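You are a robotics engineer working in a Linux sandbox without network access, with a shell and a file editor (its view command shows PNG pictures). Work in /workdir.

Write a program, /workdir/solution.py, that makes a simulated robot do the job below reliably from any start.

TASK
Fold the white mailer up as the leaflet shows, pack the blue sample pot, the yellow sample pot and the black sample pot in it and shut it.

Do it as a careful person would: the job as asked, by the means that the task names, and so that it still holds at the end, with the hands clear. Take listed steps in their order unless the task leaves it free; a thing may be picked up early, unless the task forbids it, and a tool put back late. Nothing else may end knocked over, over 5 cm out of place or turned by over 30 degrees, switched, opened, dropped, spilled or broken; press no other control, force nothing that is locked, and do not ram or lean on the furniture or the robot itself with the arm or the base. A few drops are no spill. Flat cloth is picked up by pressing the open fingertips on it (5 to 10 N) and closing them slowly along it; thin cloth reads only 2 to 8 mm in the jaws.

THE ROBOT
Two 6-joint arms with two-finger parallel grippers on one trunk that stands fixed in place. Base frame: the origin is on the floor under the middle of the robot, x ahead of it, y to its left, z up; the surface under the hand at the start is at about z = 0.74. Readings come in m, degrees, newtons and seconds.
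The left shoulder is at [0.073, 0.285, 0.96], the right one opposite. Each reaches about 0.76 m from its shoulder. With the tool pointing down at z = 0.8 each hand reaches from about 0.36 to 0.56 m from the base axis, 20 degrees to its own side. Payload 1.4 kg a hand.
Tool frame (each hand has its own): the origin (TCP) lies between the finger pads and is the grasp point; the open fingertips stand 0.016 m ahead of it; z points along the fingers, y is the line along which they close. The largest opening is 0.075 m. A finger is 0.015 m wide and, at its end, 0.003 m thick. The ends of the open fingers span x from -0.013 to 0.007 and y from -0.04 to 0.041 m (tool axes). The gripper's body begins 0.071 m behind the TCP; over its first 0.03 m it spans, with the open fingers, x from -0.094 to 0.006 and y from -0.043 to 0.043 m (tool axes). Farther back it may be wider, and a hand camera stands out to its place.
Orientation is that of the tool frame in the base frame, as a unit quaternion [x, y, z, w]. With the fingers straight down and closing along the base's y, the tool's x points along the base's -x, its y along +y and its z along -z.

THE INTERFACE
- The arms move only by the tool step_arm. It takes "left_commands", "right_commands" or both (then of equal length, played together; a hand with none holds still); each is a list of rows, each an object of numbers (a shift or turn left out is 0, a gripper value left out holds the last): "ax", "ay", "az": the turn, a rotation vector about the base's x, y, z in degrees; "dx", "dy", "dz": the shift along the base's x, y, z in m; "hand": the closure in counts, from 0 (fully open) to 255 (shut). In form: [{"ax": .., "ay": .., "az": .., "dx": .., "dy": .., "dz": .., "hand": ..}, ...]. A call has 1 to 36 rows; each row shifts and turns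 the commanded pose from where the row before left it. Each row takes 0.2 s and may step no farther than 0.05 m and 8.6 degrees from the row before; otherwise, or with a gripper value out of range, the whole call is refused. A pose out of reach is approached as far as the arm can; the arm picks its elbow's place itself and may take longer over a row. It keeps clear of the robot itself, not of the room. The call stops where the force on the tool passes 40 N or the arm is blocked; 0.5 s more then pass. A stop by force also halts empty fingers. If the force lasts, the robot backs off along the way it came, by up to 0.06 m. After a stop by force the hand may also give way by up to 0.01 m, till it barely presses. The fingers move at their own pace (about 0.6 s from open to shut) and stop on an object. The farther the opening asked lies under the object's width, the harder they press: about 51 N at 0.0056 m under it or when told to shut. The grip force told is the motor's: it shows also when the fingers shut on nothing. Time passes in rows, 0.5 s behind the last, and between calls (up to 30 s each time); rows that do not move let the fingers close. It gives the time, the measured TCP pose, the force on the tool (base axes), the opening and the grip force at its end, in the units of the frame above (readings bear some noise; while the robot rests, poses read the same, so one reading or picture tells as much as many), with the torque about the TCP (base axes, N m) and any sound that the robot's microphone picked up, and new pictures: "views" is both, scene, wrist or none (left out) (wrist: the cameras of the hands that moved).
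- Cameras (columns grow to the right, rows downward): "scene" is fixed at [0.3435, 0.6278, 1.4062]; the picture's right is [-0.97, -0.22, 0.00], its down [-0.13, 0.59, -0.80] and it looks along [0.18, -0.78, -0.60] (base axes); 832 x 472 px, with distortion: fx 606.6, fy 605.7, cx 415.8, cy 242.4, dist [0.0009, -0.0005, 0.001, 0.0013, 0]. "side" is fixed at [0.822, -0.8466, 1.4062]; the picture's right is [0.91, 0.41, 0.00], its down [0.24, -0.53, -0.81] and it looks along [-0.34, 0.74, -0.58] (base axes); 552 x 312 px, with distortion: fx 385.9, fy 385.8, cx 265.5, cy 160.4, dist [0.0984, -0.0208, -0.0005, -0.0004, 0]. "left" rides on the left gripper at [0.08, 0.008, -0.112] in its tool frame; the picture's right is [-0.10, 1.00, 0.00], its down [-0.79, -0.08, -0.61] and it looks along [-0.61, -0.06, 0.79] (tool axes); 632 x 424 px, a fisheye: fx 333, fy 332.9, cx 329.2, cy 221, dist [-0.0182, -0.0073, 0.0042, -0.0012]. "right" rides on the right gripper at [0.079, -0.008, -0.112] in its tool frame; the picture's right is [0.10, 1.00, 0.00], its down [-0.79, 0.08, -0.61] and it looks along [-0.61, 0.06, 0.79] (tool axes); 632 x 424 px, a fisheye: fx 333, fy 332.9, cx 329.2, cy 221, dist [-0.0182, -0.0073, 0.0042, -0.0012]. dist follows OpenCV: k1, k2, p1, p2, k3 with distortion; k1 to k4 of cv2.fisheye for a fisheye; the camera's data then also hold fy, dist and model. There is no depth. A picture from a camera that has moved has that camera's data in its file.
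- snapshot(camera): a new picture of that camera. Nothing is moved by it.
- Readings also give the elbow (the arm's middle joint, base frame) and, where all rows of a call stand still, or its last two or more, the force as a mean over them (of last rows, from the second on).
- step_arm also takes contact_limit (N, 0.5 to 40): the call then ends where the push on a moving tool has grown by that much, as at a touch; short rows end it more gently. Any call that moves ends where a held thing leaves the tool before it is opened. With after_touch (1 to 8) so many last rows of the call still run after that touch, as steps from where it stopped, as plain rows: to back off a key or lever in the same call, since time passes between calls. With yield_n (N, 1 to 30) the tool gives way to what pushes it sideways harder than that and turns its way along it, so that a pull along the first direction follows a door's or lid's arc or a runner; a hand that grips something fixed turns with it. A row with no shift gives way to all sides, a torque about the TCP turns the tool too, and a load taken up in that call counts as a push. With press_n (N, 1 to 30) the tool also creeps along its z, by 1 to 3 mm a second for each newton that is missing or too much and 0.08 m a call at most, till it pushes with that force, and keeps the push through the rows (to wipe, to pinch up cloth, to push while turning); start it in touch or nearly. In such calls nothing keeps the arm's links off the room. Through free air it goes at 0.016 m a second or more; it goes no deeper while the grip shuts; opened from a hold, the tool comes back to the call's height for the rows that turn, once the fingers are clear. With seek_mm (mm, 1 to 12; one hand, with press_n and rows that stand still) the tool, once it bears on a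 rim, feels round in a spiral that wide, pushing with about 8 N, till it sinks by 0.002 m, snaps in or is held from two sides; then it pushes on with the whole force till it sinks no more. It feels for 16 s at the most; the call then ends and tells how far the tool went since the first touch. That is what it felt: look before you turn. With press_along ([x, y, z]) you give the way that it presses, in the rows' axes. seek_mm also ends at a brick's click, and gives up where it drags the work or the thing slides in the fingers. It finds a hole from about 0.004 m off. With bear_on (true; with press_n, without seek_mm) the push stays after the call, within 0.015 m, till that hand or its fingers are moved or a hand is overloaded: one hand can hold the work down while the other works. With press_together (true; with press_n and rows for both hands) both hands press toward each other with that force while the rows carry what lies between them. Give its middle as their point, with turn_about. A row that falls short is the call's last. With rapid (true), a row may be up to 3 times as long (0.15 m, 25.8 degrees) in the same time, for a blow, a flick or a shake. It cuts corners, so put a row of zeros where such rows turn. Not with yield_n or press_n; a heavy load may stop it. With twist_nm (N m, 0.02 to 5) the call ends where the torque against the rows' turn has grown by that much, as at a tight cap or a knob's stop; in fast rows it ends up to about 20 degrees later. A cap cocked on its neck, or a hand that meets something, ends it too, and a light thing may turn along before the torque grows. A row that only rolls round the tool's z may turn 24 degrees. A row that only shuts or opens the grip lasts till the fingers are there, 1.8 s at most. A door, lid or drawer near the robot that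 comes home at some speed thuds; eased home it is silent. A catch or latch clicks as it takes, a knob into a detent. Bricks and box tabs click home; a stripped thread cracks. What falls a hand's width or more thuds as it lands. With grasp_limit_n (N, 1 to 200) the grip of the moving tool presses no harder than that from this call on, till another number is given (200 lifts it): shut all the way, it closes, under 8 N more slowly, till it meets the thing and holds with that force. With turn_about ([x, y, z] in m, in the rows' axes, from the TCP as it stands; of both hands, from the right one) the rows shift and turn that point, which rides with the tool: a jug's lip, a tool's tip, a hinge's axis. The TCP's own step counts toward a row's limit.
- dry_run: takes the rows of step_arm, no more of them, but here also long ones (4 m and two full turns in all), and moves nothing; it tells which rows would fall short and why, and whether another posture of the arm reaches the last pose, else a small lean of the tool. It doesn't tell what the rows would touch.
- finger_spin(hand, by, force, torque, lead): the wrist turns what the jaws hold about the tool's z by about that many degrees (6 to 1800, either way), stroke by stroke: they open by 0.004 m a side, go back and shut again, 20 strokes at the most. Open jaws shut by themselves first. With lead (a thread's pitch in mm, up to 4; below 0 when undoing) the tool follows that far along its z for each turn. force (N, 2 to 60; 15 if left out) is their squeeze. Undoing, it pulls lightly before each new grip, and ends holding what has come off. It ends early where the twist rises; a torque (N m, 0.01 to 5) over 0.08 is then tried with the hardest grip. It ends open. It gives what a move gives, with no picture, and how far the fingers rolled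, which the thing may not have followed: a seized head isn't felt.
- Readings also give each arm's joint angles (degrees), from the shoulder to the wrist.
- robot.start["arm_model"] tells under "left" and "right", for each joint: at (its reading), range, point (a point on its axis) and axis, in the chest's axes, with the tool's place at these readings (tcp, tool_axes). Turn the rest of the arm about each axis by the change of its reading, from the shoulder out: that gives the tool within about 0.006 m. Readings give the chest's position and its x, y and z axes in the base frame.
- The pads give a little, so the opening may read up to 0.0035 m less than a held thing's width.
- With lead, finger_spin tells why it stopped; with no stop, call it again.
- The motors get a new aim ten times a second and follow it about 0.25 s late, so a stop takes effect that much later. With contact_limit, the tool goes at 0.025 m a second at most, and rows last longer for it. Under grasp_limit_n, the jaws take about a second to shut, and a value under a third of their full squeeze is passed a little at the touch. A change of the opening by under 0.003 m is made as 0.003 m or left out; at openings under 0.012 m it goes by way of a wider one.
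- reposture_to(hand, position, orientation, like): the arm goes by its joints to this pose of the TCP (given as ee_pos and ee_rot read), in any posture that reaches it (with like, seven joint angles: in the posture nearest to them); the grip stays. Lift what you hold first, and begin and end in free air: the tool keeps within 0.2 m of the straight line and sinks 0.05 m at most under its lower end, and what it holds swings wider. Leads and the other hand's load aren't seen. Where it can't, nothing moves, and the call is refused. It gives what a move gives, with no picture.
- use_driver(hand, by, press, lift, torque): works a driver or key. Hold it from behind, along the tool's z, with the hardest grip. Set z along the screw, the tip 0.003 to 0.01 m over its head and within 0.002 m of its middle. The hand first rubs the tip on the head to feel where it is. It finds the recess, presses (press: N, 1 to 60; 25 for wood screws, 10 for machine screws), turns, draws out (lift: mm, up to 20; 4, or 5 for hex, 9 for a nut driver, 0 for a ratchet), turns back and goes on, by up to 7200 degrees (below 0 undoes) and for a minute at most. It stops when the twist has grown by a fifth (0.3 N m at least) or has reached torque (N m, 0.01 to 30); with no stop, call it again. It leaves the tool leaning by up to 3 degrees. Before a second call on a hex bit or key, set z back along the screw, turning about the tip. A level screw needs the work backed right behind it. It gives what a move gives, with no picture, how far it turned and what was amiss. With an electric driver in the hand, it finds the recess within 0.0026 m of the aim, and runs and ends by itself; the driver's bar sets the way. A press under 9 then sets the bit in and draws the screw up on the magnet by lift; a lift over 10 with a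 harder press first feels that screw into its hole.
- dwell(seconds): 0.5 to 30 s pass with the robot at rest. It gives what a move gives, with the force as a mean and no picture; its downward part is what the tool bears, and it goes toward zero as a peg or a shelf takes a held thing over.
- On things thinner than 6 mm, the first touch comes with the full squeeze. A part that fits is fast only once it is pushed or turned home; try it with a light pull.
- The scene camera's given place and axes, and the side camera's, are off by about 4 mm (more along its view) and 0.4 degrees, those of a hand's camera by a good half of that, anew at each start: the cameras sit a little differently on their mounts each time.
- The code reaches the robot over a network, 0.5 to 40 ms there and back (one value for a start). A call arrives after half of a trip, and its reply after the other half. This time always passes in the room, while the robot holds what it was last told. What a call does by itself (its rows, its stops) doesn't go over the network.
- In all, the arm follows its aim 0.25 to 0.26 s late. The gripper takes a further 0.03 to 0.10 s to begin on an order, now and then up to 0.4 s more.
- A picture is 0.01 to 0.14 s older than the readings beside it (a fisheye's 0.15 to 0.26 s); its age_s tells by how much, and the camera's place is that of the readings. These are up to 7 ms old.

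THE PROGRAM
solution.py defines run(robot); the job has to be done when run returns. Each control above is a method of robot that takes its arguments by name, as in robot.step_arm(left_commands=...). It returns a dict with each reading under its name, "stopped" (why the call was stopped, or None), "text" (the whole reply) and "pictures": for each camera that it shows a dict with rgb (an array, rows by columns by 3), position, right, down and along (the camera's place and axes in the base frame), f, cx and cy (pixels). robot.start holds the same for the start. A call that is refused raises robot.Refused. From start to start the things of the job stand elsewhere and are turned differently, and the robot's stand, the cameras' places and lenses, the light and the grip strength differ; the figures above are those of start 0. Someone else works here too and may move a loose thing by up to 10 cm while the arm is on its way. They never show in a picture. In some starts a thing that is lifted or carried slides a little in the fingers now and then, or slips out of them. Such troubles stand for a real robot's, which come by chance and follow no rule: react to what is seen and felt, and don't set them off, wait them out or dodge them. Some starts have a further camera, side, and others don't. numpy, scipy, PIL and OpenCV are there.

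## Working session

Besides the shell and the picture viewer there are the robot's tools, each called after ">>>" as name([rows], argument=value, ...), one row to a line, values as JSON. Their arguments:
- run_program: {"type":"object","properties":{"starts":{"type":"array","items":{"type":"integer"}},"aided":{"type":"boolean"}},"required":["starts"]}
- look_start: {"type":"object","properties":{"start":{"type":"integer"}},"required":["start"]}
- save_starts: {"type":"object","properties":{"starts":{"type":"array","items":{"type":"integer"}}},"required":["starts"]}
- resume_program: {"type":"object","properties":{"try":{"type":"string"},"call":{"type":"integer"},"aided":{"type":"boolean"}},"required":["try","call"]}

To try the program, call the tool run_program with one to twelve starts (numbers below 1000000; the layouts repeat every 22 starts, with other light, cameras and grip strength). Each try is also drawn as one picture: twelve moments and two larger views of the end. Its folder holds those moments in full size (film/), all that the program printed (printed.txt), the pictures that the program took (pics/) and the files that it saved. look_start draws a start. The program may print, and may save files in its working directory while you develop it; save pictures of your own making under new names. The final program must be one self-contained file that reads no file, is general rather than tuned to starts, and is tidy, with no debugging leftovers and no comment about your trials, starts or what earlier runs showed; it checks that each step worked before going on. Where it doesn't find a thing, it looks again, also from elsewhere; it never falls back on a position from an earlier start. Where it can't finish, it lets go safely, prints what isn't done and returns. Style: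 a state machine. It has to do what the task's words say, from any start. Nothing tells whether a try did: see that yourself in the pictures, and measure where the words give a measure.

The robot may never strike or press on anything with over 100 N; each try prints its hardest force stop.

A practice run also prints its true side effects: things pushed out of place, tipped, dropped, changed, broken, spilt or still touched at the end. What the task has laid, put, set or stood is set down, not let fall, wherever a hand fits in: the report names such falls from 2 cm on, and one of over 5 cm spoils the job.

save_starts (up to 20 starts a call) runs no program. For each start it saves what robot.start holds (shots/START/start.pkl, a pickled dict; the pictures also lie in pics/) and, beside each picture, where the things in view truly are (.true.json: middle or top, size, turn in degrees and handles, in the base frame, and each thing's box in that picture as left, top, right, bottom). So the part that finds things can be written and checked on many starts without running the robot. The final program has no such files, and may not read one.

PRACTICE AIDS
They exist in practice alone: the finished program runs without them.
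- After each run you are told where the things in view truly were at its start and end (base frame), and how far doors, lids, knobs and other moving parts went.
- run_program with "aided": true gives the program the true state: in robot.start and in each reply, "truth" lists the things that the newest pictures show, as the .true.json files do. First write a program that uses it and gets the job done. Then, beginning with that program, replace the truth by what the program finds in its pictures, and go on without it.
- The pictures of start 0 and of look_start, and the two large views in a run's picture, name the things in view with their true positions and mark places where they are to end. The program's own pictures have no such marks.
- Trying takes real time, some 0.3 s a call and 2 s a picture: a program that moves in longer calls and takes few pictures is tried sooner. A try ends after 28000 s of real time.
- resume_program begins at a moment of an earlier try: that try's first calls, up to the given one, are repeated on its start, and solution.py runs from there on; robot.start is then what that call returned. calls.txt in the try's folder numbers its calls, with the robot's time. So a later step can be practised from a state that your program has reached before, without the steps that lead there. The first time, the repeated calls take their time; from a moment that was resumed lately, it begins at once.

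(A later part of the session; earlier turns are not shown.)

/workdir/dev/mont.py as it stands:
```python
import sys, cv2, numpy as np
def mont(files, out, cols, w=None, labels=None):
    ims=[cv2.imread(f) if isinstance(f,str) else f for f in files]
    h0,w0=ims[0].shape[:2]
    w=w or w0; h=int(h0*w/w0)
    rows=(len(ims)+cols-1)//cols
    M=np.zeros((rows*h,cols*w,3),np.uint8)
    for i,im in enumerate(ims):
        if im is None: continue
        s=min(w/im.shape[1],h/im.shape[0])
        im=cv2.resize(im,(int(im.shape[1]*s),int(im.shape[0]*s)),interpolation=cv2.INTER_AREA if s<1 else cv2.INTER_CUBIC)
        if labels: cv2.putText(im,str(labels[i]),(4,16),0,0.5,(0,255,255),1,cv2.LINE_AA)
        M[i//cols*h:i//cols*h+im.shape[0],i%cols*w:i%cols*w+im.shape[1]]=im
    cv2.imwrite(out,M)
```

>>> resume_program(try="059_start4", call=406, aided=true)

```text
start 4: the program ran to its end; ended at 653 s after 34 calls; force stops 0; side effects: none; picture: runs/060_start4/film.png
truly, at the start (base frame, m): white mailer middle [0.427, -0.021, 0.741], turned -105.0 degrees; blue sample pot middle [0.575, 0.373, 0.752], turned 164.0 degrees; white mailer inside top [0.431, -0.022, 0.743], turned -105.0 degrees; yellow sample pot middle [0.455, -0.353, 0.752], turned 140.0 degrees; black sample pot middle [0.515, -0.263, 0.752], turned 137.0 degrees; white mailer right inner wall middle [0.377, -0.209, 0.741], turned to 0.0 degrees (shut 90.0, open 0.0); white mailer right wall top middle [0.386, -0.176, 0.741], turned to 0.0 degrees (shut 90.0, open 0.0); white mailer left front ear middle [0.369, 0.116, 0.741], turned to -0.0 degrees (shut 90.0, open 0.0); white mailer right outer wall middle [0.395, -0.142, 0.741], turned to 0.0 degrees (shut 90.0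, open 0.0); white mailer right front ear middle [0.308, -0.111, 0.741], turned to -0.0 degrees (shut 90.0, open 0.0); white mailer front wall middle [0.338, 0.003, 0.741], turned to 0.0 degrees (shut 90.0, open 0.0); white mailer right back ear middle [0.486, -0.158, 0.741], turned to 0.0 degrees (shut 90.0, open 0.0); white mailer left outer wall middle [0.459, 0.1, 0.741], turned to 0.0 degrees (shut 90.0, open 0.0); white mailer left wall top middle [0.468, 0.133, 0.741], turned to 0.0 degrees (shut 90.0, open 0.0); white mailer left inner wall middle [0.477, 0.166, 0.741], turned to 0.0 degrees (shut 90.0, open 0.0); white mailer back wall middle [0.517, -0.045, 0.741], turned to -0.0 degrees (shut 90.0, open 0.0)
truly, at the end (base frame, m): white mailer middle [0.391, 0.014, 0.741], turned -84.0 degrees; blue sample pot middle [0.575, 0.373, 0.752], turned 164.0 degrees; white mailer inside top [0.395, 0.014, 0.743], turned -84.0 degrees; yellow sample pot middle [0.455, -0.353, 0.752], turned 140.0 degrees; black sample pot middle [0.363, -0.425, 0.752], turned 110.0 degrees; white mailer left wall top middle [0.378, 0.147, 0.794], turned to 23.8 degrees (shut 90.0, open 0.0); white mailer left inner wall middle [0.381, 0.122, 0.814], turned to 71.6 degrees (shut 90.0, open 0.0); white mailer left outer wall middle [0.38, 0.126, 0.766], turned to 50.6 degrees (shut 90.0, open 0.0); white mailer left lid wing middle [0.448, 0.125, 0.865], turned to 0.9 degrees (shut 90.0, open 0.0); white mailer left front ear middle [0.348, 0.1, 0.772], turned to 88.1 degrees (shut 90.0, open 0.0); white mailer left back ear middle [0.417, 0.107, 0.773], turned to 89.3 degrees (shut 90.0, open 0.0); white mailer right front ear middle [0.366, -0.08, 0.772], turned to 89.5 degrees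 (shut 90.0, open 0.0); white mailer right wall top middle [0.4, -0.076, 0.805], turned to 89.7 degrees (shut 90.0, open 0.0); white mailer right outer wall middle [0.401, -0.08, 0.773], turned to 89.5 degrees (shut 90.0, open 0.0); white mailer right lid wing middle [0.468, -0.085, 0.865], turned to 1.0 degrees (shut 90.0, open 0.0); white mailer right inner wall middle [0.4, -0.072, 0.774], turned to 89.6 degrees (shut 90.0, open 0.0)
truly, parts that move: white mailer right inner wall turns from 90 (shut) to 0 (open) degrees: 0 at the start, 0 to 99.2 on the way, 89.6 at the end; white mailer right wall top turns from 90 (shut) to 0 (open) degrees: 0 at the start, 0 to 89.7 on the way, 89.7 at the end; white mailer left front ear turns from 90 (shut) to 0 (open) degrees: -0 at the start, -0 to 90 on the way, 88.1 at the end; white mailer right outer wall turns from 90 (shut) to 0 (open) degrees: 0 at the start, 0 to 90.3 on the way, 89.5 at the end; white mailer right front ear turns from 90 (shut) to 0 (open) degrees: -0 at the start, -0 to 89.8 on the way, 89.5 at the end; white mailer front wall turns from 90 (shut) to 0 (open) degrees: 0 at the start, 0 to 89.1 on the way, 89.1 at the end; white mailer right back ear turns from 90 (shut) to 0 (open) degrees: 0 at the start, 0 to 0 on the way, 0 at the end; white mailer left outer wall turns from 90 (shut) to 0 (open) degrees: 0 at the start, 0 to 90.5 on the way, 50.6 at the end
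```

```bash
cd /workdir; python3 dev/v.py -k side,scene -c 5 -w 300
```

```text
/workdir/runs/060_start4
box [0.39  0.014 0.74 ] 5.3
  #413 box ([0.39, 0.014, 0.741], -85.0, 0) {'liw': 20, 'riw': 98, 'row': 90, 'rwt': 81}
box [0.392 0.016 0.74 ] 5.8
[-15.1  89.6   0.3  53.4] [ 6.9 60.7] [-0.7  1.2  4.5] 36.3  #422 box ([0.393, 0.016, 0.741], -84.0, 0) {'bw': 89, 'liw': 42, 'low': 86, 'lwt': 10, 'riw': 98, 'row': 90, 'rwt': 82}
[-19.8  80.8  -0.9  48.3] [ 0.3 58.6] [0.2 4.7 4.3] 30.0  #424 box ([0.393, 0.016, 0.741], -84.0, 0) {'bw': 89, 'liw': 50, 'low': 90, 'lwt': 15, 'riw': 98, 'row': 90, 'rwt': 82}
[-20.9  66.6  -1.6  36.9] [ 0.7 50.5] [-1.7  2.6  4.5] 27.0  #426 box ([0.393, 0.016, 0.741], -84.0, 0) {'bw': 89, 'fw': 89, 'liw': 91, 'low': 90, 'lwt': 18, 'riw': 98, 'row': 90, 'rwt': 82}
[-21.9  56.9  -1.2  23.6] [ 0.3 47.3] [-1.8  3.5  6.6] 24.1  #428 box ([0.393, 0.016, 0.741], -84.0, 0) {'bw': 89, 'fw': 89, 'liw': 116, 'low': 90, 'lwt': 15, 'riw': 98, 'row': 90, 'rwt': 82}
[-32.3  18.6  -2.3   1.1] [-0.1 18.1] [-0.4  1.4  4.4] 32.2  #430 box ([0.393, 0.016, 0.741], -84.0, 0) {'bw': 88, 'fw': 89, 'liw': 139, 'low': 90, 'lwt': 13, 'riw': 98, 'row': 90, 'rwt': 82}
#431 l (-23 88 19) e=(3 -2 -0) F=(-0 -0 2) w=10.4
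[-10.4  17.8  -3.7  -0.7] [ 0.  17.9] [ 0.  -0.3  2.3] 10.4  #432 box ([0.393, 0.016, 0.741], -84.0, 0) {'bw': 88, 'fw': 89, 'liw': 124, 'low': 90, 'lwt': 53, 'riw': 98, 'row': 90, 'rwt': 82}
[-23.4  18.9  -3.9   1.4] [ 2.4 18.4] [ 1.1 -1.5  0.6] 25.9  #434 box ([0.393, 0.016, 0.741], -84.0, 0) {'bw': 88, 'fw': 89, 'liw': 121, 'low': 90, 'lwt': 41, 'riw': 98, 'row': 90, 'rwt': 82}
0
#437 r (-32 -93 85) e=(-1 -1 -4) F=(5 2 -2) w=30.0
  #440 box ([0.391, 0.014, 0.741], -84.0, 0) {'liw': 72, 'low': 51, 'lwt': 24, 'riw': 90, 'row': 90, 'rwt': 90}
```

```bash
cd /workdir; ls; ls dev; wc -l dev/*.py; cat dev/lib.py
```

```text
dev
pics
runs
shots
solution.py
start0
__pycache__
avg_004_start2.npy
avg_004_start2.png
avg_004_start24.npy
avg_004_start24.png
box.py
cal.py
cal2.py
cal3.py
cal4.py
dry.py
fake.py
fit.py
geo.py
leaf.png
lib.py
lib_old.py
m1.png
m2.png
mont.py
mv.py
plan.py
plot.py
prim.py
reach.py
rect.png
scan.py
shape.py
stiff.py
t.py
top.py
v.py
   24 dev/box.py
   35 dev/cal.py
   41 dev/cal2.py
   47 dev/cal3.py
   25 dev/cal4.py
   17 dev/dry.py
   47 dev/fake.py
   46 dev/fit.py
   44 dev/geo.py
  184 dev/lib.py
  137 dev/lib_old.py
   14 dev/mont.py
   52 dev/mv.py
   38 dev/plan.py
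   19 dev/plot.py
  153 dev/prim.py
   13 dev/reach.py
   31 dev/scan.py
   44 dev/shape.py
   16 dev/stiff.py
   16 dev/t.py
   14 dev/top.py
   23 dev/v.py
 1080 total
import numpy as np, pickle, os, cv2, re
from scipy.spatial.transform import Rotation as Rot, Slerp
np.set_printoptions(precision=4,suppress=True,linewidth=200)
def rv(v): return Rot.from_rotvec(v).as_matrix()
def rx(d): return rv([np.radians(d),0,0])
def ry(d): return rv([0,np.radians(d),0])
def rz(d): return rv([0,0,np.radians(d)])
def logR(R): return Rot.from_matrix(R).as_rotvec()
DOWN=np.diag([-1.,1,-1])
def tool(head,pitch=0,roll=0):
    "pitch>0: fingers point toward heading (away from camera); roll>0: fingers point to the left of heading"
    return rz(head)@rx(roll)@ry(-pitch)@DOWN
def project(c,P):
    P=np.asarray(P,float)-c['position']
    x,y,z=P@c['right'],P@c['down'],P@c['along']
    d=c['dist']
    if c['model']=='fisheye':
        r=np.hypot(x,y)+1e-12; th=np.arctan2(r,z); t=th*(1+d[0]*th**2+d[1]*th**4+d[2]*th**6+d[3]*th**8)
        a,b=x/r*t,y/r*t
    else:
        x,y=x/z,y/z; r2=x*x+y*y; k=1+d[0]*r2+d[1]*r2**2+d[4]*r2**3
        a=x*k+2*d[2]*x*y+d[3]*(r2+2*x*x); b=y*k+d[2]*(r2+2*y*y)+2*d[3]*x*y
    return np.stack([c['f']*a+c['cx'],c['fy']*b+c['cy']],-1)
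J=[0,1,3,4,5,6]
class Kin:
    def __init__(s,start,side):
        m=start['arm_model'][side]; c=np.array(start['chest position'])
        s.at=np.radians(np.array(m['at'])[J]); s.rng=np.radians(np.array(m['range'])[J])
        s.pt=np.array(m['point'])[J]+c; s.ax=np.array(m['axis'])[J]; s.ax/=np.linalg.norm(s.ax,axis=1)[:,None]
        s.p=np.array(m['tcp'])+c; s.R=Rot.from_matrix(np.array(m['tool_axes']).T).as_matrix()
    def fk(s,q,full=False):
        R=np.eye(3);t=np.zeros(3);P=[];A=[]
        for i in range(6):
            P.append(R@s.pt[i]+t);A.append(R@s.ax[i])
            Q=rv(s.ax[i]*(q[i]-s.at[i])); t=t+R@(s.pt[i]-Q@s.pt[i]); R=R@Q
        if full: return R@s.p+t,R@s.R,np.array(P),np.array(A)
        return R@s.p+t,R@s.R
    def ik(s,p,R,q=None):
        q=s.at.copy() if q is None else q.copy()
        for it in range(60):
            p0,R0,P,A=s.fk(q,True); e=np.r_[p-p0,0.2*logR(R@R0.T)]
            if np.linalg.norm(e)<1e-5: break
            Jm=np.vstack([np.cross(A,p0-P).T,0.2*A.T])
            dq=np.linalg.solve(Jm.T@Jm+1e-4*np.eye(6),Jm.T@e); dq*=min(1,0.4/np.abs(dq).max())
            q=np.clip(q+dq,s.rng[:,0],s.rng[:,1])
        return q,np.linalg.norm(e),np.degrees(np.minimum(q-s.rng[:,0],s.rng[:,1]-q)).min()
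class Arm(Kin):
    "kinematics plus a linear model of true pose minus read pose"
    SIG=np.r_[[.025]*6,[.008]*3,[.015]*3,[.001]*3,[.003]*3,[.003]*3,[.25]*6,[.001]*12,[.0025]*3,[.004]*3]
    def __init__(s,start,side):
        Kin.__init__(s,start,side); s.x=np.zeros(len(s.SIG)); s.C=np.diag(s.SIG**2)
    def feats(s,q,lag=np.zeros(6),cam=False):
        p,R,P,A=s.fk(q,True); Jm=np.vstack([np.cross(A,p-P).T,A.T]); I=np.eye(3)
        com=[(P[1]+P[2])/2,(P[2]+P[3])/2,P[4],p+R@[-.03,0,-.1]]
        tau=np.array([A[j]@sum(np.cross(c-P[j],[0,0,-9.8*m]) for c,m,f in zip(com,(1.4,1,.8,.8),(1,2,3,5)) if j<=f) for j in range(6)])
        sh=lambda Q:np.vstack([Q,0*Q]); tw=lambda c,Q:np.vstack([np.cross(Q.T,p-c).T,Q])
        L=[I]
        for j in range(4): L.append(L[-1]@rv(s.ax[j]*(q[j]-s.at[j])))
        return np.hstack([Jm,sh(I),tw(P[0],I),(Jm*tau)[:,1:4]*[1,1,3],(Jm*tau)[:,3:],(Jm*np.tanh(tau/.05))[:,3:],Jm*lag]+[sh(Q) for Q in L[1:]]+[sh(R)*cam,tw(p+R@[.08,0,-.112],R)*cam])
    def jac(s,q):
        p,R,P,A=s.fk(q,True); return np.vstack([np.cross(A,p-P).T,A.T])
    def true(s,p,R,q,lag=np.zeros(6)):
        e=s.feats(q,lag)@s.x; return p+e[:3],rv(e[3:])@R
    def read(s,p,R,q):
        p1,R1=p,R
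        for it in range(2):
            q=s.ik(p1,R1,q)[0]; e=s.feats(q)@s.x; p1,R1=p-e[:3],rv(-e[3:])@R
        return p1,R1,q
    def learn(s,q,lag,e):
        H=s.feats(q,lag,True); N=np.diag([.0008]*3+[.002]*3)**2; S=H@s.C@H.T+N; y=e-H@s.x
        G=s.C@H.T@np.linalg.inv(S); s.x=s.x+G@y; s.C=s.C-G@H@s.C; return y
STIFF=np.array([75,75,75,11,11,10.])
class Halt(Exception): pass
H2=('left','right')
class Bot:
    "aim: wanted true pose; cmd: commanded pose in the readings' frame"
    def __init__(s,robot,resume=None):
        s.robot=robot; s.r=robot.start; s.n=0; s.hist={}; s.shots=[]; s.rec=[]; s.truth=s.r.get('truth')
        if resume:
            st=pickle.load(open(f'/workdir/runs/{resume[0]}/state.pkl','rb'))
            s.hist={k:v for k,v in st.items() if k<=resume[1]}; s.n=resume[1]
            s.cmd,s.kin,s.v=pickle.loads(s.hist[s.n])
            if 'left_ee_pos' not in s.r: s.r=s.v['r']
        else:
            s.kin={h:Arm(s.r,h) for h in H2}
            s.cmd={h:s.reading(h) for h in H2}; s.v={}
    def reading(s,h): return np.array(s.r[h+'_ee_pos']),Rot.from_quat(s.r[h+'_ee_rot']).as_matrix()
    def err(s,h):
        p,R=s.reading(h); return np.r_[s.cmd[h][0]-p,logR(s.cmd[h][1]@R.T)]
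    def lag(s,h):
        Jm=s.kin[h].jac(s.q(h)); return np.clip(np.linalg.solve(Jm.T@Jm+1e-4*np.eye(6),Jm.T@s.err(h)),-.012,.012)
    def pose(s,h): return s.kin[h].true(*s.reading(h),s.q(h),s.lag(h))
    def aim(s,h): return s.kin[h].true(*s.cmd[h],s.kin[h].ik(*s.cmd[h],s.q(h))[0])
    def q(s,h): return np.radians(np.array(s.r[h+'_joint angles'])[J])
    def force(s,h): return np.array(s.r[h+'_ft_force'])
    def note(s):
        s.v['r']={k:v for k,v in s.r.items() if k not in('pictures','truth')}
        s.hist[s.n]=pickle.dumps((s.cmd,s.kin,s.v))
    def save(s):
        s.note(); pickle.dump(s.hist,open('state.pkl','wb')); pickle.dump(s.shots,open('shots.pkl','wb')); pickle.dump(s.rec,open('rec.pkl','wb'))
    def snap(s,cam):
        s.note(); r=s.robot.snapshot(camera=cam); s.n+=1; s.truth=r.get('truth')
        c=r['pictures'][cam]; s.shots.append(dict(n=s.n,cam=cam,pic=c,truth=s.truth,r={k:v for k,v in s.r.items() if k not in('pictures','truth','text')},cmd=dict(s.cmd),pose={h:s.pose(h) for h in H2},view=s.view(cam,c)))
        return c
    def view(s,cam,c):
        "camera pose after calibration"
        p=np.array(c['position'],float); R=Rot.from_matrix(np.array([c['right'],c['down'],c['along']]).T).as_matrix()
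        if cam not in H2: return p,R
        e=s.kin[cam].feats(s.q(cam),s.lag(cam),True)@s.kin[cam].x; t=s.reading(cam)[0]; Q=rv(e[3:]); return t+e[:3]+Q@(p-t),Q@R
    def angles(s,*cams):
        T={}
        for c in cams or('scene',):
            s.snap(c)
            for t in s.truth: T[t['name'].replace('white mailer','').strip()]=t
        b=T.get('')
        print(f'  #{s.n} box',b and (b['centre'],b['yaw'],b['tilt']),{''.join(w[0] for w in k.split()):round(t['now']) for k,t in sorted(T.items()) if abs(t.get('now',0))>1.6 and (not s.v.get('keys') or ''.join(w[0] for w in k.split()) in s.v['keys'])})
        return T
    def path(s,h,way,step,turn):
        p,R=s.aim(h); out=[]; q=s.q(h)
        for w in way:
            p1=p if w[0] is None else np.array(w[0],float); R1=R if len(w)<2 or w[1] is None else w[1]
            d=logR(R1@R.T); n=max(1,int(np.ceil(max(np.linalg.norm(p1-p)/(w[3] if len(w)>3 else step),np.degrees(np.linalg.norm(d))/turn)-1e-3)))
            for i in range(1,n+1):
                a,B,q=s.kin[h].read(p+(p1-p)*i/n,rv(d*i/n)@R,q); out.append((a,B,w[2] if len(w)>2 else None))
            p,R=p1,R1
        return out
    def go(s,left=None,right=None,step=0.03,turn=7.5,quiet=False,**kw):
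        P={h:s.path(h,w,step,turn) for h,w in(('left',left),('right',right)) if w}
        n=max(map(len,P.values()))
        for h in P: P[h]+=[P[h][-1]]*(n-len(P[h]))
        again=0
        while any(P.values()):
            s.note(); args={}; c0=dict(s.cmd)
            for h in P:
                rows=[];p,R=s.cmd[h]
                for p1,R1,g in P[h][:36]:
                    d=p1-p; w=np.degrees(logR(R1@R.T)); row=dict(zip(('dx','dy','dz','ax','ay','az'),map(float,np.r_[d,w])))
                    if g is not None: row['hand']=int(g)
                    rows.append(row); p,R=p1,R1
                args[h+'_commands']=rows; s.cmd[h]=(p,R)
            s.r=s.robot.step_arm(**args,**kw); s.n+=1
            extra=[l for l in s.r['text'].split('\n') if l and not l.startswith(('stops so far','time_s','left_','right_','chest','left joints','right joints'))]
            s.v['clicks']=s.v.get('clicks',0)+sum(l.count('click') for l in extra if l.startswith('heard'))
            if s.r['stopped']: s.cmd={h:s.reading(h) for h in H2}
            s.rec.append(dict(n=s.n,hands=list(P),cmd=dict(s.cmd),r={k:v for k,v in s.r.items() if k not in('pictures','truth','text')}))
            if not quiet or extra:
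                B=s.v.get('B'); f=lambda v:'('+' '.join(f'{x:.0f}' for x in v)+')'
                print(f'#{s.n}',*[f'{h[0]} {f(B.inv(s.pose(h)))} e={f(-B.R.T@s.err(h)[:3]*1000)} F={f(B.R.T@s.force(h))} w={s.r[h+"_gripper_width"]*1000:.1f}' for h in P],*[e[:100] for e in extra])
            if 'out of reach' in s.r['text']: print(extra); raise Halt('reach')
            if s.r['stopped'] and 'left the tool' in s.r['text'] and again<4:
                again+=1; k=int(re.search(r'stopped in row (\d+)',s.r['text'])[1])-1 if 'stopped in row' in s.r['text'] else len(rows)-1; m=len(next(iter(P.values())))
                P={h:P[h][k:] if h in P else [c0[h]+(None,)]*(m-k) for h in H2}; ts=np.linspace(0,1,5)[1:-1]
                P={h:[(s.cmd[h][0]+t*(w[0][0]-s.cmd[h][0]),rv(t*logR(w[0][1]@s.cmd[h][1].T))@s.cmd[h][1],None) for t in ts]+w for h,w in P.items()}; continue
            if s.r['stopped']: break
            P={h:w[36:] for h,w in P.items()}
        return s.r['stopped']
    def rel(s,h,d,g=None,**kw): return s.go(**{h:[(s.aim(h)[0]+d,None,g)]},**kw)
    def one(s,h,way,**kw): return s.go(**{h:way},**kw)
    def load(s,h,way,F,off=(-3,0,16)):
        "the aim that presses with force F at the fingertip"
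        p,R=way[:2]; K=s.kin[h]; Jm=K.jac(K.ik(p,R,s.q(h))[0]); F=np.array(F,float)
        d=Jm@(Jm.T@np.r_[F,np.cross(R@np.array(off)/1000,F)]/STIFF); return (p+d[:3],rv(d[3:])@R)+tuple(way[2:])
import sys
def main(robot,job,resume=None):
    so=sys.stdout; sys.stdout=open('log.txt','w')
    b=Bot(robot,resume)
    try: job(b)
    except Exception:
        import traceback; traceback.print_exc(file=sys.stdout,limit=-3)
    finally: b.save(); sys.stdout.close(); sys.stdout=so
class Box:
    "X to the lid, Y left, mm"
    def __init__(s,x,y,yaw): s.p=np.array([x,y,.74]); s.R=rz(yaw+90)
    def at(s,X,Y,Z,R,off=(-3,0,16),g=None):
        R=s.R@R; return (s.p+s.R@np.array([X,Y,Z])/1000-R@np.array(off)/1000,R,g)
    def inv(s,pose,off=(-3,0,16)): return (s.R.T@(pose[0]+pose[1]@np.array(off)/1000-s.p)*1000).round(1)
def true_box(T):
    T={t['name'].replace('white mailer','').strip():t for t in T}; m=T['']; c=np.array(m['centre'][:2]); num=den=0
    piv={'back wall':(61.5,0),'front wall':(-61.5,0),'left outer wall':(0,93.2),'right outer wall':(0,-93.2)}
    a0=np.radians(m['yaw']+90); z=0
    for k,v in piv.items():
        if k in T: d=np.array(T[k]['pivot'][:2])-c; z+=complex(*d)*np.conj(complex(*v))
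    a=a0+0.5*np.angle(z*np.exp(-1j*a0)) if z else a0
    return Box(c[0],c[1],np.degrees(a)-90)
```

```bash
cd /workdir; cat dev/prim.py; cat solution.py
```

```text
from lib import *
from mv import *
G=lambda w:255*(1-min(w,75)/75)
def e2(a): return np.array([np.cos(np.radians(a)),np.sin(np.radians(a))])
class Plane:
    "upright plane across a hinge: u outward from o, Z up; lean>0 tips the hand's body outward; side +1 outer finger"
    def __init__(s,B,o,u,head,pitch=0):
        s.B=B; s.o=np.r_[o,0.]; s.u=np.r_[u,0.]; s.ax=np.cross([0,0,1],s.u); s.R0=tool(head,pitch); s.sg=np.sign(s.R0[:,1]@s.u)
    def off(s,side,w): return (-1.5,s.sg*side*w/2,17)
    def at(s,p,lean,side=0,w=0,g=None):
        return s.B.at(*(s.o+s.u*p[0]+[0,0,p[1]]),rv(s.ax*np.radians(lean))@s.R0,s.off(side,w),g)
    def F(s,f): return s.B.R@(s.u*f[0]+[0,0,f[1]])
    def load(s,b,h,p,lean,f,side=0,w=0,g=None): return b.load(h,s.at(p,lean,side,w,g),s.F(f),s.off(side,w))
    def inv(s,pose,side=0,w=0):
        P=s.B.inv(pose,s.off(side,w))-s.o; z=-s.B.R.T@pose[1][:,2]
        return np.array([P@s.u,P[2],P@s.ax,np.degrees(np.arctan2(z@s.u,z[2]))]).round(1)
def width(b,h): return b.r[h+'_gripper_width']*1000
def press(b,h,B,X,Y,R,N=15,g=255,Z=3,top=60):
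    H=lambda Z:B.at(X,Y,Z,R,(-1.5,0,17),g)
    b.one(h,[H(top),H(Z+11)],quiet=True); b.one(h,[H(Z),b.load(h,H(Z),[0,0,-N])],step=.005,quiet=True); return H
def link(phi,beta,r,n=0): return np.array([0,1.5])+63*e2(phi)+6.9*e2(phi+beta/2)+r*e2(phi+beta)+n*e2(phi+beta-90)

M={'left':1,'right':-1}
def ang(B): return np.degrees(np.arctan2(B.R[1,0],B.R[0,0]))
def wrap(a): return (a+180)%360-180
def at(p,R,g=None,off=(-1.5,0,17)): return (np.array(p,float)-R@np.array(off)/1000,R,g)
def azim(h,p): return np.degrees(np.arctan2(p[1]-.285*M[h],p[0]-.07))
def park(b,*hs,g=None):
    b.go(**{h:[([.3,.36*M[h],.9],tool(0),g)] for h in hs or H2},step=.045,turn=8.4,quiet=True)
def now(T,k,d=50): return next((t['now'] for n,t in T.items() if ''.join(w[0] for w in n.split())==k),0) or d
def carry(b,h,p,q,Z=0):
    R=tool(azim(h,p)); R2=tool(azim(h,q)); z=lambda p,Z:np.r_[p[:2],.74+Z/1000]
    b.one(h,[at(z(p,70),R,0),at(z(p,5),R)+(.012,)],quiet=True); b.one(h,[(None,None,255)]*2,grasp_limit_n=20)
    b.one(h,[at(z(p,70),R),at(z(q,70),R2),at(z(q,5+Z),R2)+(.01,)],quiet=True); b.one(h,[(None,None,0)]*2+[at(z(q,70),R2)],grasp_limit_n=200,quiet=True)
SPOTS=np.array([(x,y*m) for m in(1,-1) for x,y in((0,60),(-35,125),(35,125),(0,190),(-92,55),(-92,115),(93,55),(93,115),(150,50),(215,50),(195,105),(268,40))]+[(0,0),(185,0),(93,0)],float)
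def between(B,T,t,c=(55,0,0)):
    c=np.array(c)/1000; p=B.p+B.R@c; p=p+(T.p+T.R@c-p)*t; a=ang(B)+wrap(ang(T)-ang(B))*t; return Box(*(p-rz(a)@c)[:2],a-90)
def slide(b,B,T,edge=.28,N=5):
    ts=np.linspace(0,1,11); Cs=[between(B,T,t) for t in ts]; W=np.array([C.p[:2]+SPOTS@C.R[:2,:2].T/1000 for C in Cs])
    ok={h:(np.linalg.norm(W-[.07,.285*M[h]],axis=2)<.49)&(W[...,0]>edge+.015)&(W[...,1]*M[h]>-.1) for h in H2}
    sep=W[:,:,None,1]-W[:,None,:,1]; good=np.cumprod(ok['left'][:,:,None]&ok['right'][:,None,:]&(sep>.14),0).sum(0)
    i,j=np.unravel_index(np.argmax(good+np.minimum(np.linalg.norm(SPOTS[:,None]-SPOTS[None],axis=2),300)/400),good.shape); n=good[i,j]; print('slide',SPOTS[i],SPOTS[j],n)
    ix={'left':i,'right':j}; w=lambda h,k,Z=0:at(np.r_[W[k,ix[h]],.743+Z/1000],tool(-15*M[h],15),255)
    b.go(**{h:[w(h,0,60),w(h,0,11)] for h in H2},quiet=True)
    b.go(**{h:[w(h,0),b.load(h,w(h,0),[0,0,-N])] for h in H2},step=.005,quiet=True); e0={h:tip(b.pose(h))-tip(w(h,0)) for h in H2}
    b.go(**{h:[b.load(h,w(h,k),[0,0,-N])+(.03,) for k in range(1,n)] for h in H2},quiet=True)
    for k in range(2):
        e={h:(tip(w(h,n-1))+e0[h]-tip(b.pose(h)))*[1,1,0] for h in H2}
        if max(map(np.linalg.norm,e.values()))>.004: b.go(**{h:[(b.aim(h)[0]+e[h],)] for h in H2},step=.008,quiet=True)
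    b.go(**{h:[b.pose(h),w(h,n-1,15),w(h,n-1,70)] for h in H2},step=.02,quiet=True); b.v['B']=Cs[n-1]
def place(b,T):
    for k in range(5):
        B=found(b)
        if abs(wrap(ang(T)-ang(B)))<7 and np.linalg.norm(T.p-B.p)<.018: return B
        slide(b,B,T)
def pinch_up(b,h,pl,L,tos=((18,0),(35,8),(38,12)),N=14,sq=6):
    "pl(pitch) gives the plane"
    P=pl(0); u=max(L+5-75,-8); w=L+5-u
    b.one(h,[P.at((u,60),2,-1,w,G(w)),P.at((u,14),2,-1,w)],quiet=True)
    b.one(h,[P.at((u,3),3,-1,w),P.load(b,h,(u,3),3,(0,-N),-1,w)],step=.005,quiet=True); print('B',P.inv(b.pose(h),-1,w),'A',P.inv(b.pose(h),1,w))
    for k,(to,pitch) in enumerate(tos):
        b.one(h,[(None,None,255)],grasp_limit_n=sq,quiet=True); w=width(b,h); print('w',w,end=' ')
        b.one(h,[pl(pitch*t).load(b,h,(u,3),-to*t,(0,-N),-1,w) for t in(.33,.67,1)],turn=6,quiet=True); w1=width(b,h); print('B',P.inv(b.pose(h),-1,w1),'A',P.inv(b.pose(h),1,w1),w1,end=''); b.angles(h)
        w=min(75,L+6-u)
        if k<len(tos)-1: b.one(h,[pl(pitch).load(b,h,(u,3),-to+5,(0,-N),-1,w,G(w)),pl(pitch/2).load(b,h,(u,3),-to/2,(0,-N),-1,w),P.load(b,h,(u,3),0,(0,-N),-1,w)],quiet=True); b.angles(h)
    b.one(h,[pl(pitch).load(b,h,(u,3),-to+5,(0,-N),-1,75,0),pl(pitch).load(b,h,(u,3),-to+15,(0,-N/2),-1,75),pl(pitch).at((u,8),-to+20,-1,75),pl(pitch).at((u,55),0,-1,75)],grasp_limit_n=200,quiet=True)
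def arc(a,r): return np.array([0,1.5])+r*e2(a)
def other(h): return 'left' if h=='right' else 'right'
def holder(b,h,B,X,Y,N=14,roll=15):
    R=B.R.T@tool(0,10,-M[h]*roll); return lambda Z,F=0:b.load(h,B.at(X,Y,Z,R,(-1.5,0,17),255),[0,0,-F*N])
def take(b,h,P,L,a,pitch,lean=50,w=28):
    "jaws round a flap that stands at a; returns the tips' distance from the hinge"
    d=e2(90-lean); n=e2(180-lean); E=arc(a,L)+1.5*e2(a-90)-2*n; z=4.5+5.5*np.sin(np.radians(pitch))*d[1]; s=min((E[1]-z)/d[1],L-20)
    b.one(h,[P.at(E+22*d+[0,15],lean,1,w,G(w)),P.at(E+12*d,lean,1,w)],quiet=True); b.one(h,[P.at(E-s*d,lean,1,w)],step=.008,quiet=True); print('under',P.inv(b.pose(h),1,w),s)
    r=L-s; b.one(h,[P.at(arc(a+(90-lean-a)*t,L)-s*d+(1-t)*n*x/2,lean,g=G(x)) for t,x in((0,18),(.15,10),(.4,3),(.7,0),(1,0),(1,0))]); return r
def unhold(b,h,H): b.one(h,[b.pose(h),H(20),H(80)],quiet=True); park(b,h)
def stroke(b,h,P,a0,a1,r,lag,N=5):
    b.one(h,[P.load(b,h,arc(a,r),90-a-lag*(a-a0)/(a1-a0),(0,-N)) for a in np.linspace(a0,a1,6)[1:]],turn=5)
def let(b,h,P,a1,r,a):
    b.one(h,[P.at(arc(x,r),90-x) for x in np.linspace(a1,a,4)[1:]]+[P.at(arc(a,r),90-a,g=G(24)),(None,)],quiet=True)
def grip(b,h,N,g=255): b.one(h,[(None,None,g)],grasp_limit_n=N,quiet=True); return width(b,h)
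def pinch(b,h,pl,L,a,to,pitch=0,N=20,sq=(12,7,12),dbg=True,top=45):
    "one pinch from hinge to edge of a flap resting at a, rolled up by to degrees; True if the edge stayed on the pad"
    P=pl(0); E=L*np.cos(np.radians(a)); u=max(E+4-75,-8); w=E+4-u; roll=4 if a<3 else 0
    show=lambda s:dbg and print(s,'B',P.inv(b.pose(h),-1,width(b,h)),'A',P.inv(b.pose(h),1,width(b,h)),width(b,h).__round__(1),end='')
    b.one(h,[P.at((u,top),2,-1,w,G(w)),P.at((u,13),2,-1,w)],quiet=True)
    b.one(h,[P.at((u,3),roll,-1,w),P.load(b,h,(u,3),roll,(0,-N),-1,w)],step=.006,quiet=True); show('down')
    w=grip(b,h,sq[0]); show(' shut'); print(); u=P.inv(b.pose(h),-1,w)[0]
    for (t,turn),S in zip(((15,2.5),(to,5)),sq[1:]):
        b.one(h,[(None,None,255),pl(pitch*t/to).load(b,h,(u,3),-t,(0,-N),-1,w)],turn=turn,grasp_limit_n=S,quiet=True); w=width(b,h); show('   ')
        if dbg: b.angles(h)
        if w<L-7: break
    Q=pl(pitch*t/to)
    b.one(h,[Q.load(b,h,(u,3),-t,(0,-N),-1,w,0),Q.load(b,h,(u,3),-t*.7,(0,-N/2),-1,75),Q.at((u,8),-t*.5,-1,75),P.at((u,25),0,-1,75)],grasp_limit_n=200,quiet=True)
    return w>L-7
def tow(b,h,B,T,X,Y,R,Z=38):
    w=lambda C,Z,g=None:C.at(X,Y,Z,R,(-1.5,0,17),g)
    b.one(h,[w(B,100,G(40)),w(B,Z)+(.015,)],quiet=True); grip(b,h,200)
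    b.one(h,[w(between(B,T,t,(X,Y,0)),Z) for t in np.linspace(0,1,7)[1:]],step=.015,turn=5,quiet=True)
    b.one(h,[(None,None,G(30)),(None,),w(T,100)],quiet=True); b.v['B']=T
def fold(b,h,pl,L,a,to,pitch,rest,hold=0,key='',N=7):
    P=pl(pitch); r=take(b,h,P,L,a,pitch); b.angles(h)
    stroke(b,h,P,40,90,r,5); 
    if to>90: stroke(b,h,pl(pitch+5),90,to,r,(to-90)/5,N); b.angles(h)
    if hold: wait(b,hold)
    let(b,h,P,to,r,rest); b.one(h,[P.at(arc(rest,L+25),90-rest),P.at(arc(rest,L+25)+[0,30],0)],quiet=True); return b.angles(h)
def lift(b,h,pl,L,key,to=36,pitch=10,want=18,dbg=False):
    "pl(B,pitch)"
    a=0
    for k in range(3):
        B=b.v['B']; ok=pinch(b,h,lambda p:pl(B,p),L,a,to,pitch,dbg=dbg); T=b.angles(h); a=sum(now(T,x,.01) for x in key.split()); B=found(b); print(ok)
        if a>=want: return a
def wall(B,h,Z,g=None,Y=72,pitch=28): return B.at(-61.5,Y*M[h],Z,tool(-90*M[h],pitch),(-1.5,0,17),g)
def front_ear(b,h,B,T,to=150,r=36,Z=34):
    o=other(h); m=M[h]
    def w(a,Z,g=None,a2=None):
        p=np.array([-61.5,90*m])+r*e2(m*(90-a)); pitch=np.interp(a,[60,150],[0,25])
        return B.at(*p,Z,tool(m*(90-(a if a2 is None else a2)),pitch),(-1.5,0,17),g)
    b.go(**{h:[w(-10,100,G(40),8)],o:[wall(B,o,100,G(30))]},quiet=True); b.go(**{h:[w(-10,Z,None,8)],o:[wall(B,o,38)]},step=.015,quiet=True)
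    b.go(**{h:[w(8,Z,255),(None,),(None,)],o:[(None,None,255)]})
    b.one(h,[w(a,Z) for a in np.linspace(8,to,12)[1:]]); b.angles('side'); wait(b,8)
    b.one(h,[w(a,Z) for a in np.linspace(to,86,5)[1:]]+[w(86,Z,G(24)),(None,),w(86,100)],quiet=True); b.angles('side'); park(b,h)
    b.one(o,[wall(T,o,38)],step=.015,quiet=True); b.one(o,[(None,None,G(30)),(None,),wall(T,o,100)],quiet=True); b.v['B']=T
def back_wall(b,B,first='right',N=16,r=27,d=34):
    def w(h,a,pitch,g=None,out=0,F=0):
        p=np.array([61.5,1.5])+r*e2(a)+d*e2(a+90)+out*e2(90+pitch)
        return b.load(h,B.at(p[0],90*M[h],p[1],tool(0,pitch),(-1.5,0,17),g),[0,0,-F])
    h=first; o=other(h)
    b.one(h,[w(h,0,0,G(35),60),w(h,0,0)+(.015,)],quiet=True); grip(b,h,200)
    b.one(h,[w(h,a,a,F=2) for a in(11,22,33,44)],turn=5); b.angles('side')
    b.one(o,[w(o,44,-3,G(35),70),w(o,44,-3)+(.015,)],quiet=True); grip(b,o,200)
    b.one(h,[(None,None,G(30)),(None,),w(h,44,35,out=60)],quiet=True); park(b,h)
    b.one(o,[w(o,a,p,F=F) for a,p,F in((56,9,3),(68,21,4),(80,33,6),(92,42,N))],turn=5); b.angles('side')
ROLL=[(0,14,50,0),(25,22,50,0),(50,28,50,30),(75,35,50,60),(90,45,48,60),(90,65,43,60),(90,90,30,57),(90,115,20,49),(90,135,9,39),(90,157,2,26),(90,178,0,12)]
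def roll(b,h,B,X=-28,pitch=18,r=42,path=ROLL,look=('side',)):
    m=M[h]; P=Plane(B,(X,93.2*m),(0,m),0,pitch)
    b.one(h,[P.at((165,60),50,-1,0,255),P.at((142,20),50,-1,0)],quiet=True); b.one(h,[P.at((126,10),50,-1,0)],step=.008)
    for phi,beta,lean,w in path:
        p=link(phi,beta,r,1.5); p[1]=max(p[1],10); b.one(h,[P.at(p,lean,-1,w,G(w))],step=.01,turn=5,quiet=True); print(phi,beta,p.round(),P.inv(b.pose(h),-1,w),P.inv(b.pose(h),1,w)[:2],b.force(h),round(width(b,h),1),end=''); b.angles(*look)
def link2(phi,wt,iw,r,n=1.5): return np.array([0,1.5])+63*e2(phi)+6.9*e2(phi+wt)+r*e2(phi+wt+iw)+n*e2(phi+wt+iw-90)
def roll(b,h,B,X=-28,pitch=18,look='side'):
    m=M[h]; P=Plane(B,(X,93.2*m),(0,m),0,pitch)
    def show(): w=width(b,h); print(P.inv(b.pose(h),-1,w),P.inv(b.pose(h),1,w)[:2],b.force(h),round(w,1),end=''); b.angles(look)
    def W(phi,wt,iw,r,lean,w,N=0): return P.load(b,h,link2(phi,wt,iw,r),lean,(0,-N),-1,w,G(w))
    b.one(h,[P.at((165,60),50,-1,0,255),P.at((142,20),50,-1,0)],quiet=True); b.one(h,[P.at((112,10),50,-1,0)],step=.008,quiet=True)
    b.one(h,[W(*a) for a in((25,5,22,42,50,0),(50,8,28,42,50,20),(75,9,32,36,50,45),(86,9,32,24,50,45),(90,15,33,13,50,36))],step=.012,quiet=True); show()
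    for a in((90,45,35,12,45,29,2),(90,70,35,13,35,27,3),(90,88,38,16,22,25,3)): b.one(h,[W(*a)],step=.005,turn=3,quiet=True); show()
    b.one(h,[P.at((2,48),10,1,32,G(32)),P.at((2,30),0,1,32),P.at((2,11),0,1,32)],step=.006,turn=4,quiet=True); show(); n=b.v.get('clicks',0)
    b.one(h,[P.at((1.5,z),0,1,w,G(w)) for z,w in((13,24),(15,18),(17,12),(18,9))]+[(None,)],step=.006,grasp_limit_n=200); show()
    b.one(h,[P.at((-3.4,18),0,g=G(26)),(None,)],quiet=True); show(); b.one(h,[P.at((-3.4,100),0)],quiet=True); return b.v['clicks']-n
def hold_wall(b,h,B,X=25,pitch=42,N=14):
    w=lambda Z,g=None,out=0:B.at(X-out*np.sin(np.radians(pitch)),89.8*M[h],Z+out*np.cos(np.radians(pitch)),tool(0,pitch),(-1.5,0,17),g)
    b.one(h,[w(28,G(35),75),w(28)+(.015,)],quiet=True); grip(b,h,40); b.one(h,[b.load(h,w(28),[0,0,-N])],step=.01,quiet=True); return w
import sys; sys.path.insert(0,'/workdir/dev')
from prim import *
def run(robot): main(robot,job,resume=('059_start4',406))
def job(b):
    B=b.v['B']; h='right'; P=Plane(B,(-28,-93.2),(0,-1),0,18); b.v['keys']='bw fw row rwt riw low lwt liw'.split()
    b.one(h,[P.at((-3.4,100),0)],quiet=True); park(b,h)
    p,R=b.pose('left'); b.one('left',[(p,R,G(30)),(None,),(p-.075*R[:,2],R)],quiet=True); park(b,'left'); B=found(b); b.angles('side')
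    w=hold_wall(b,'right',B); B=found(b)
    print(roll(b,'left',B,look='scene')); park(b,'left'); b.one(h,[w(28,G(30)),(None,),w(28,out=80)]); park(b,h); b.angles('side','scene')
```

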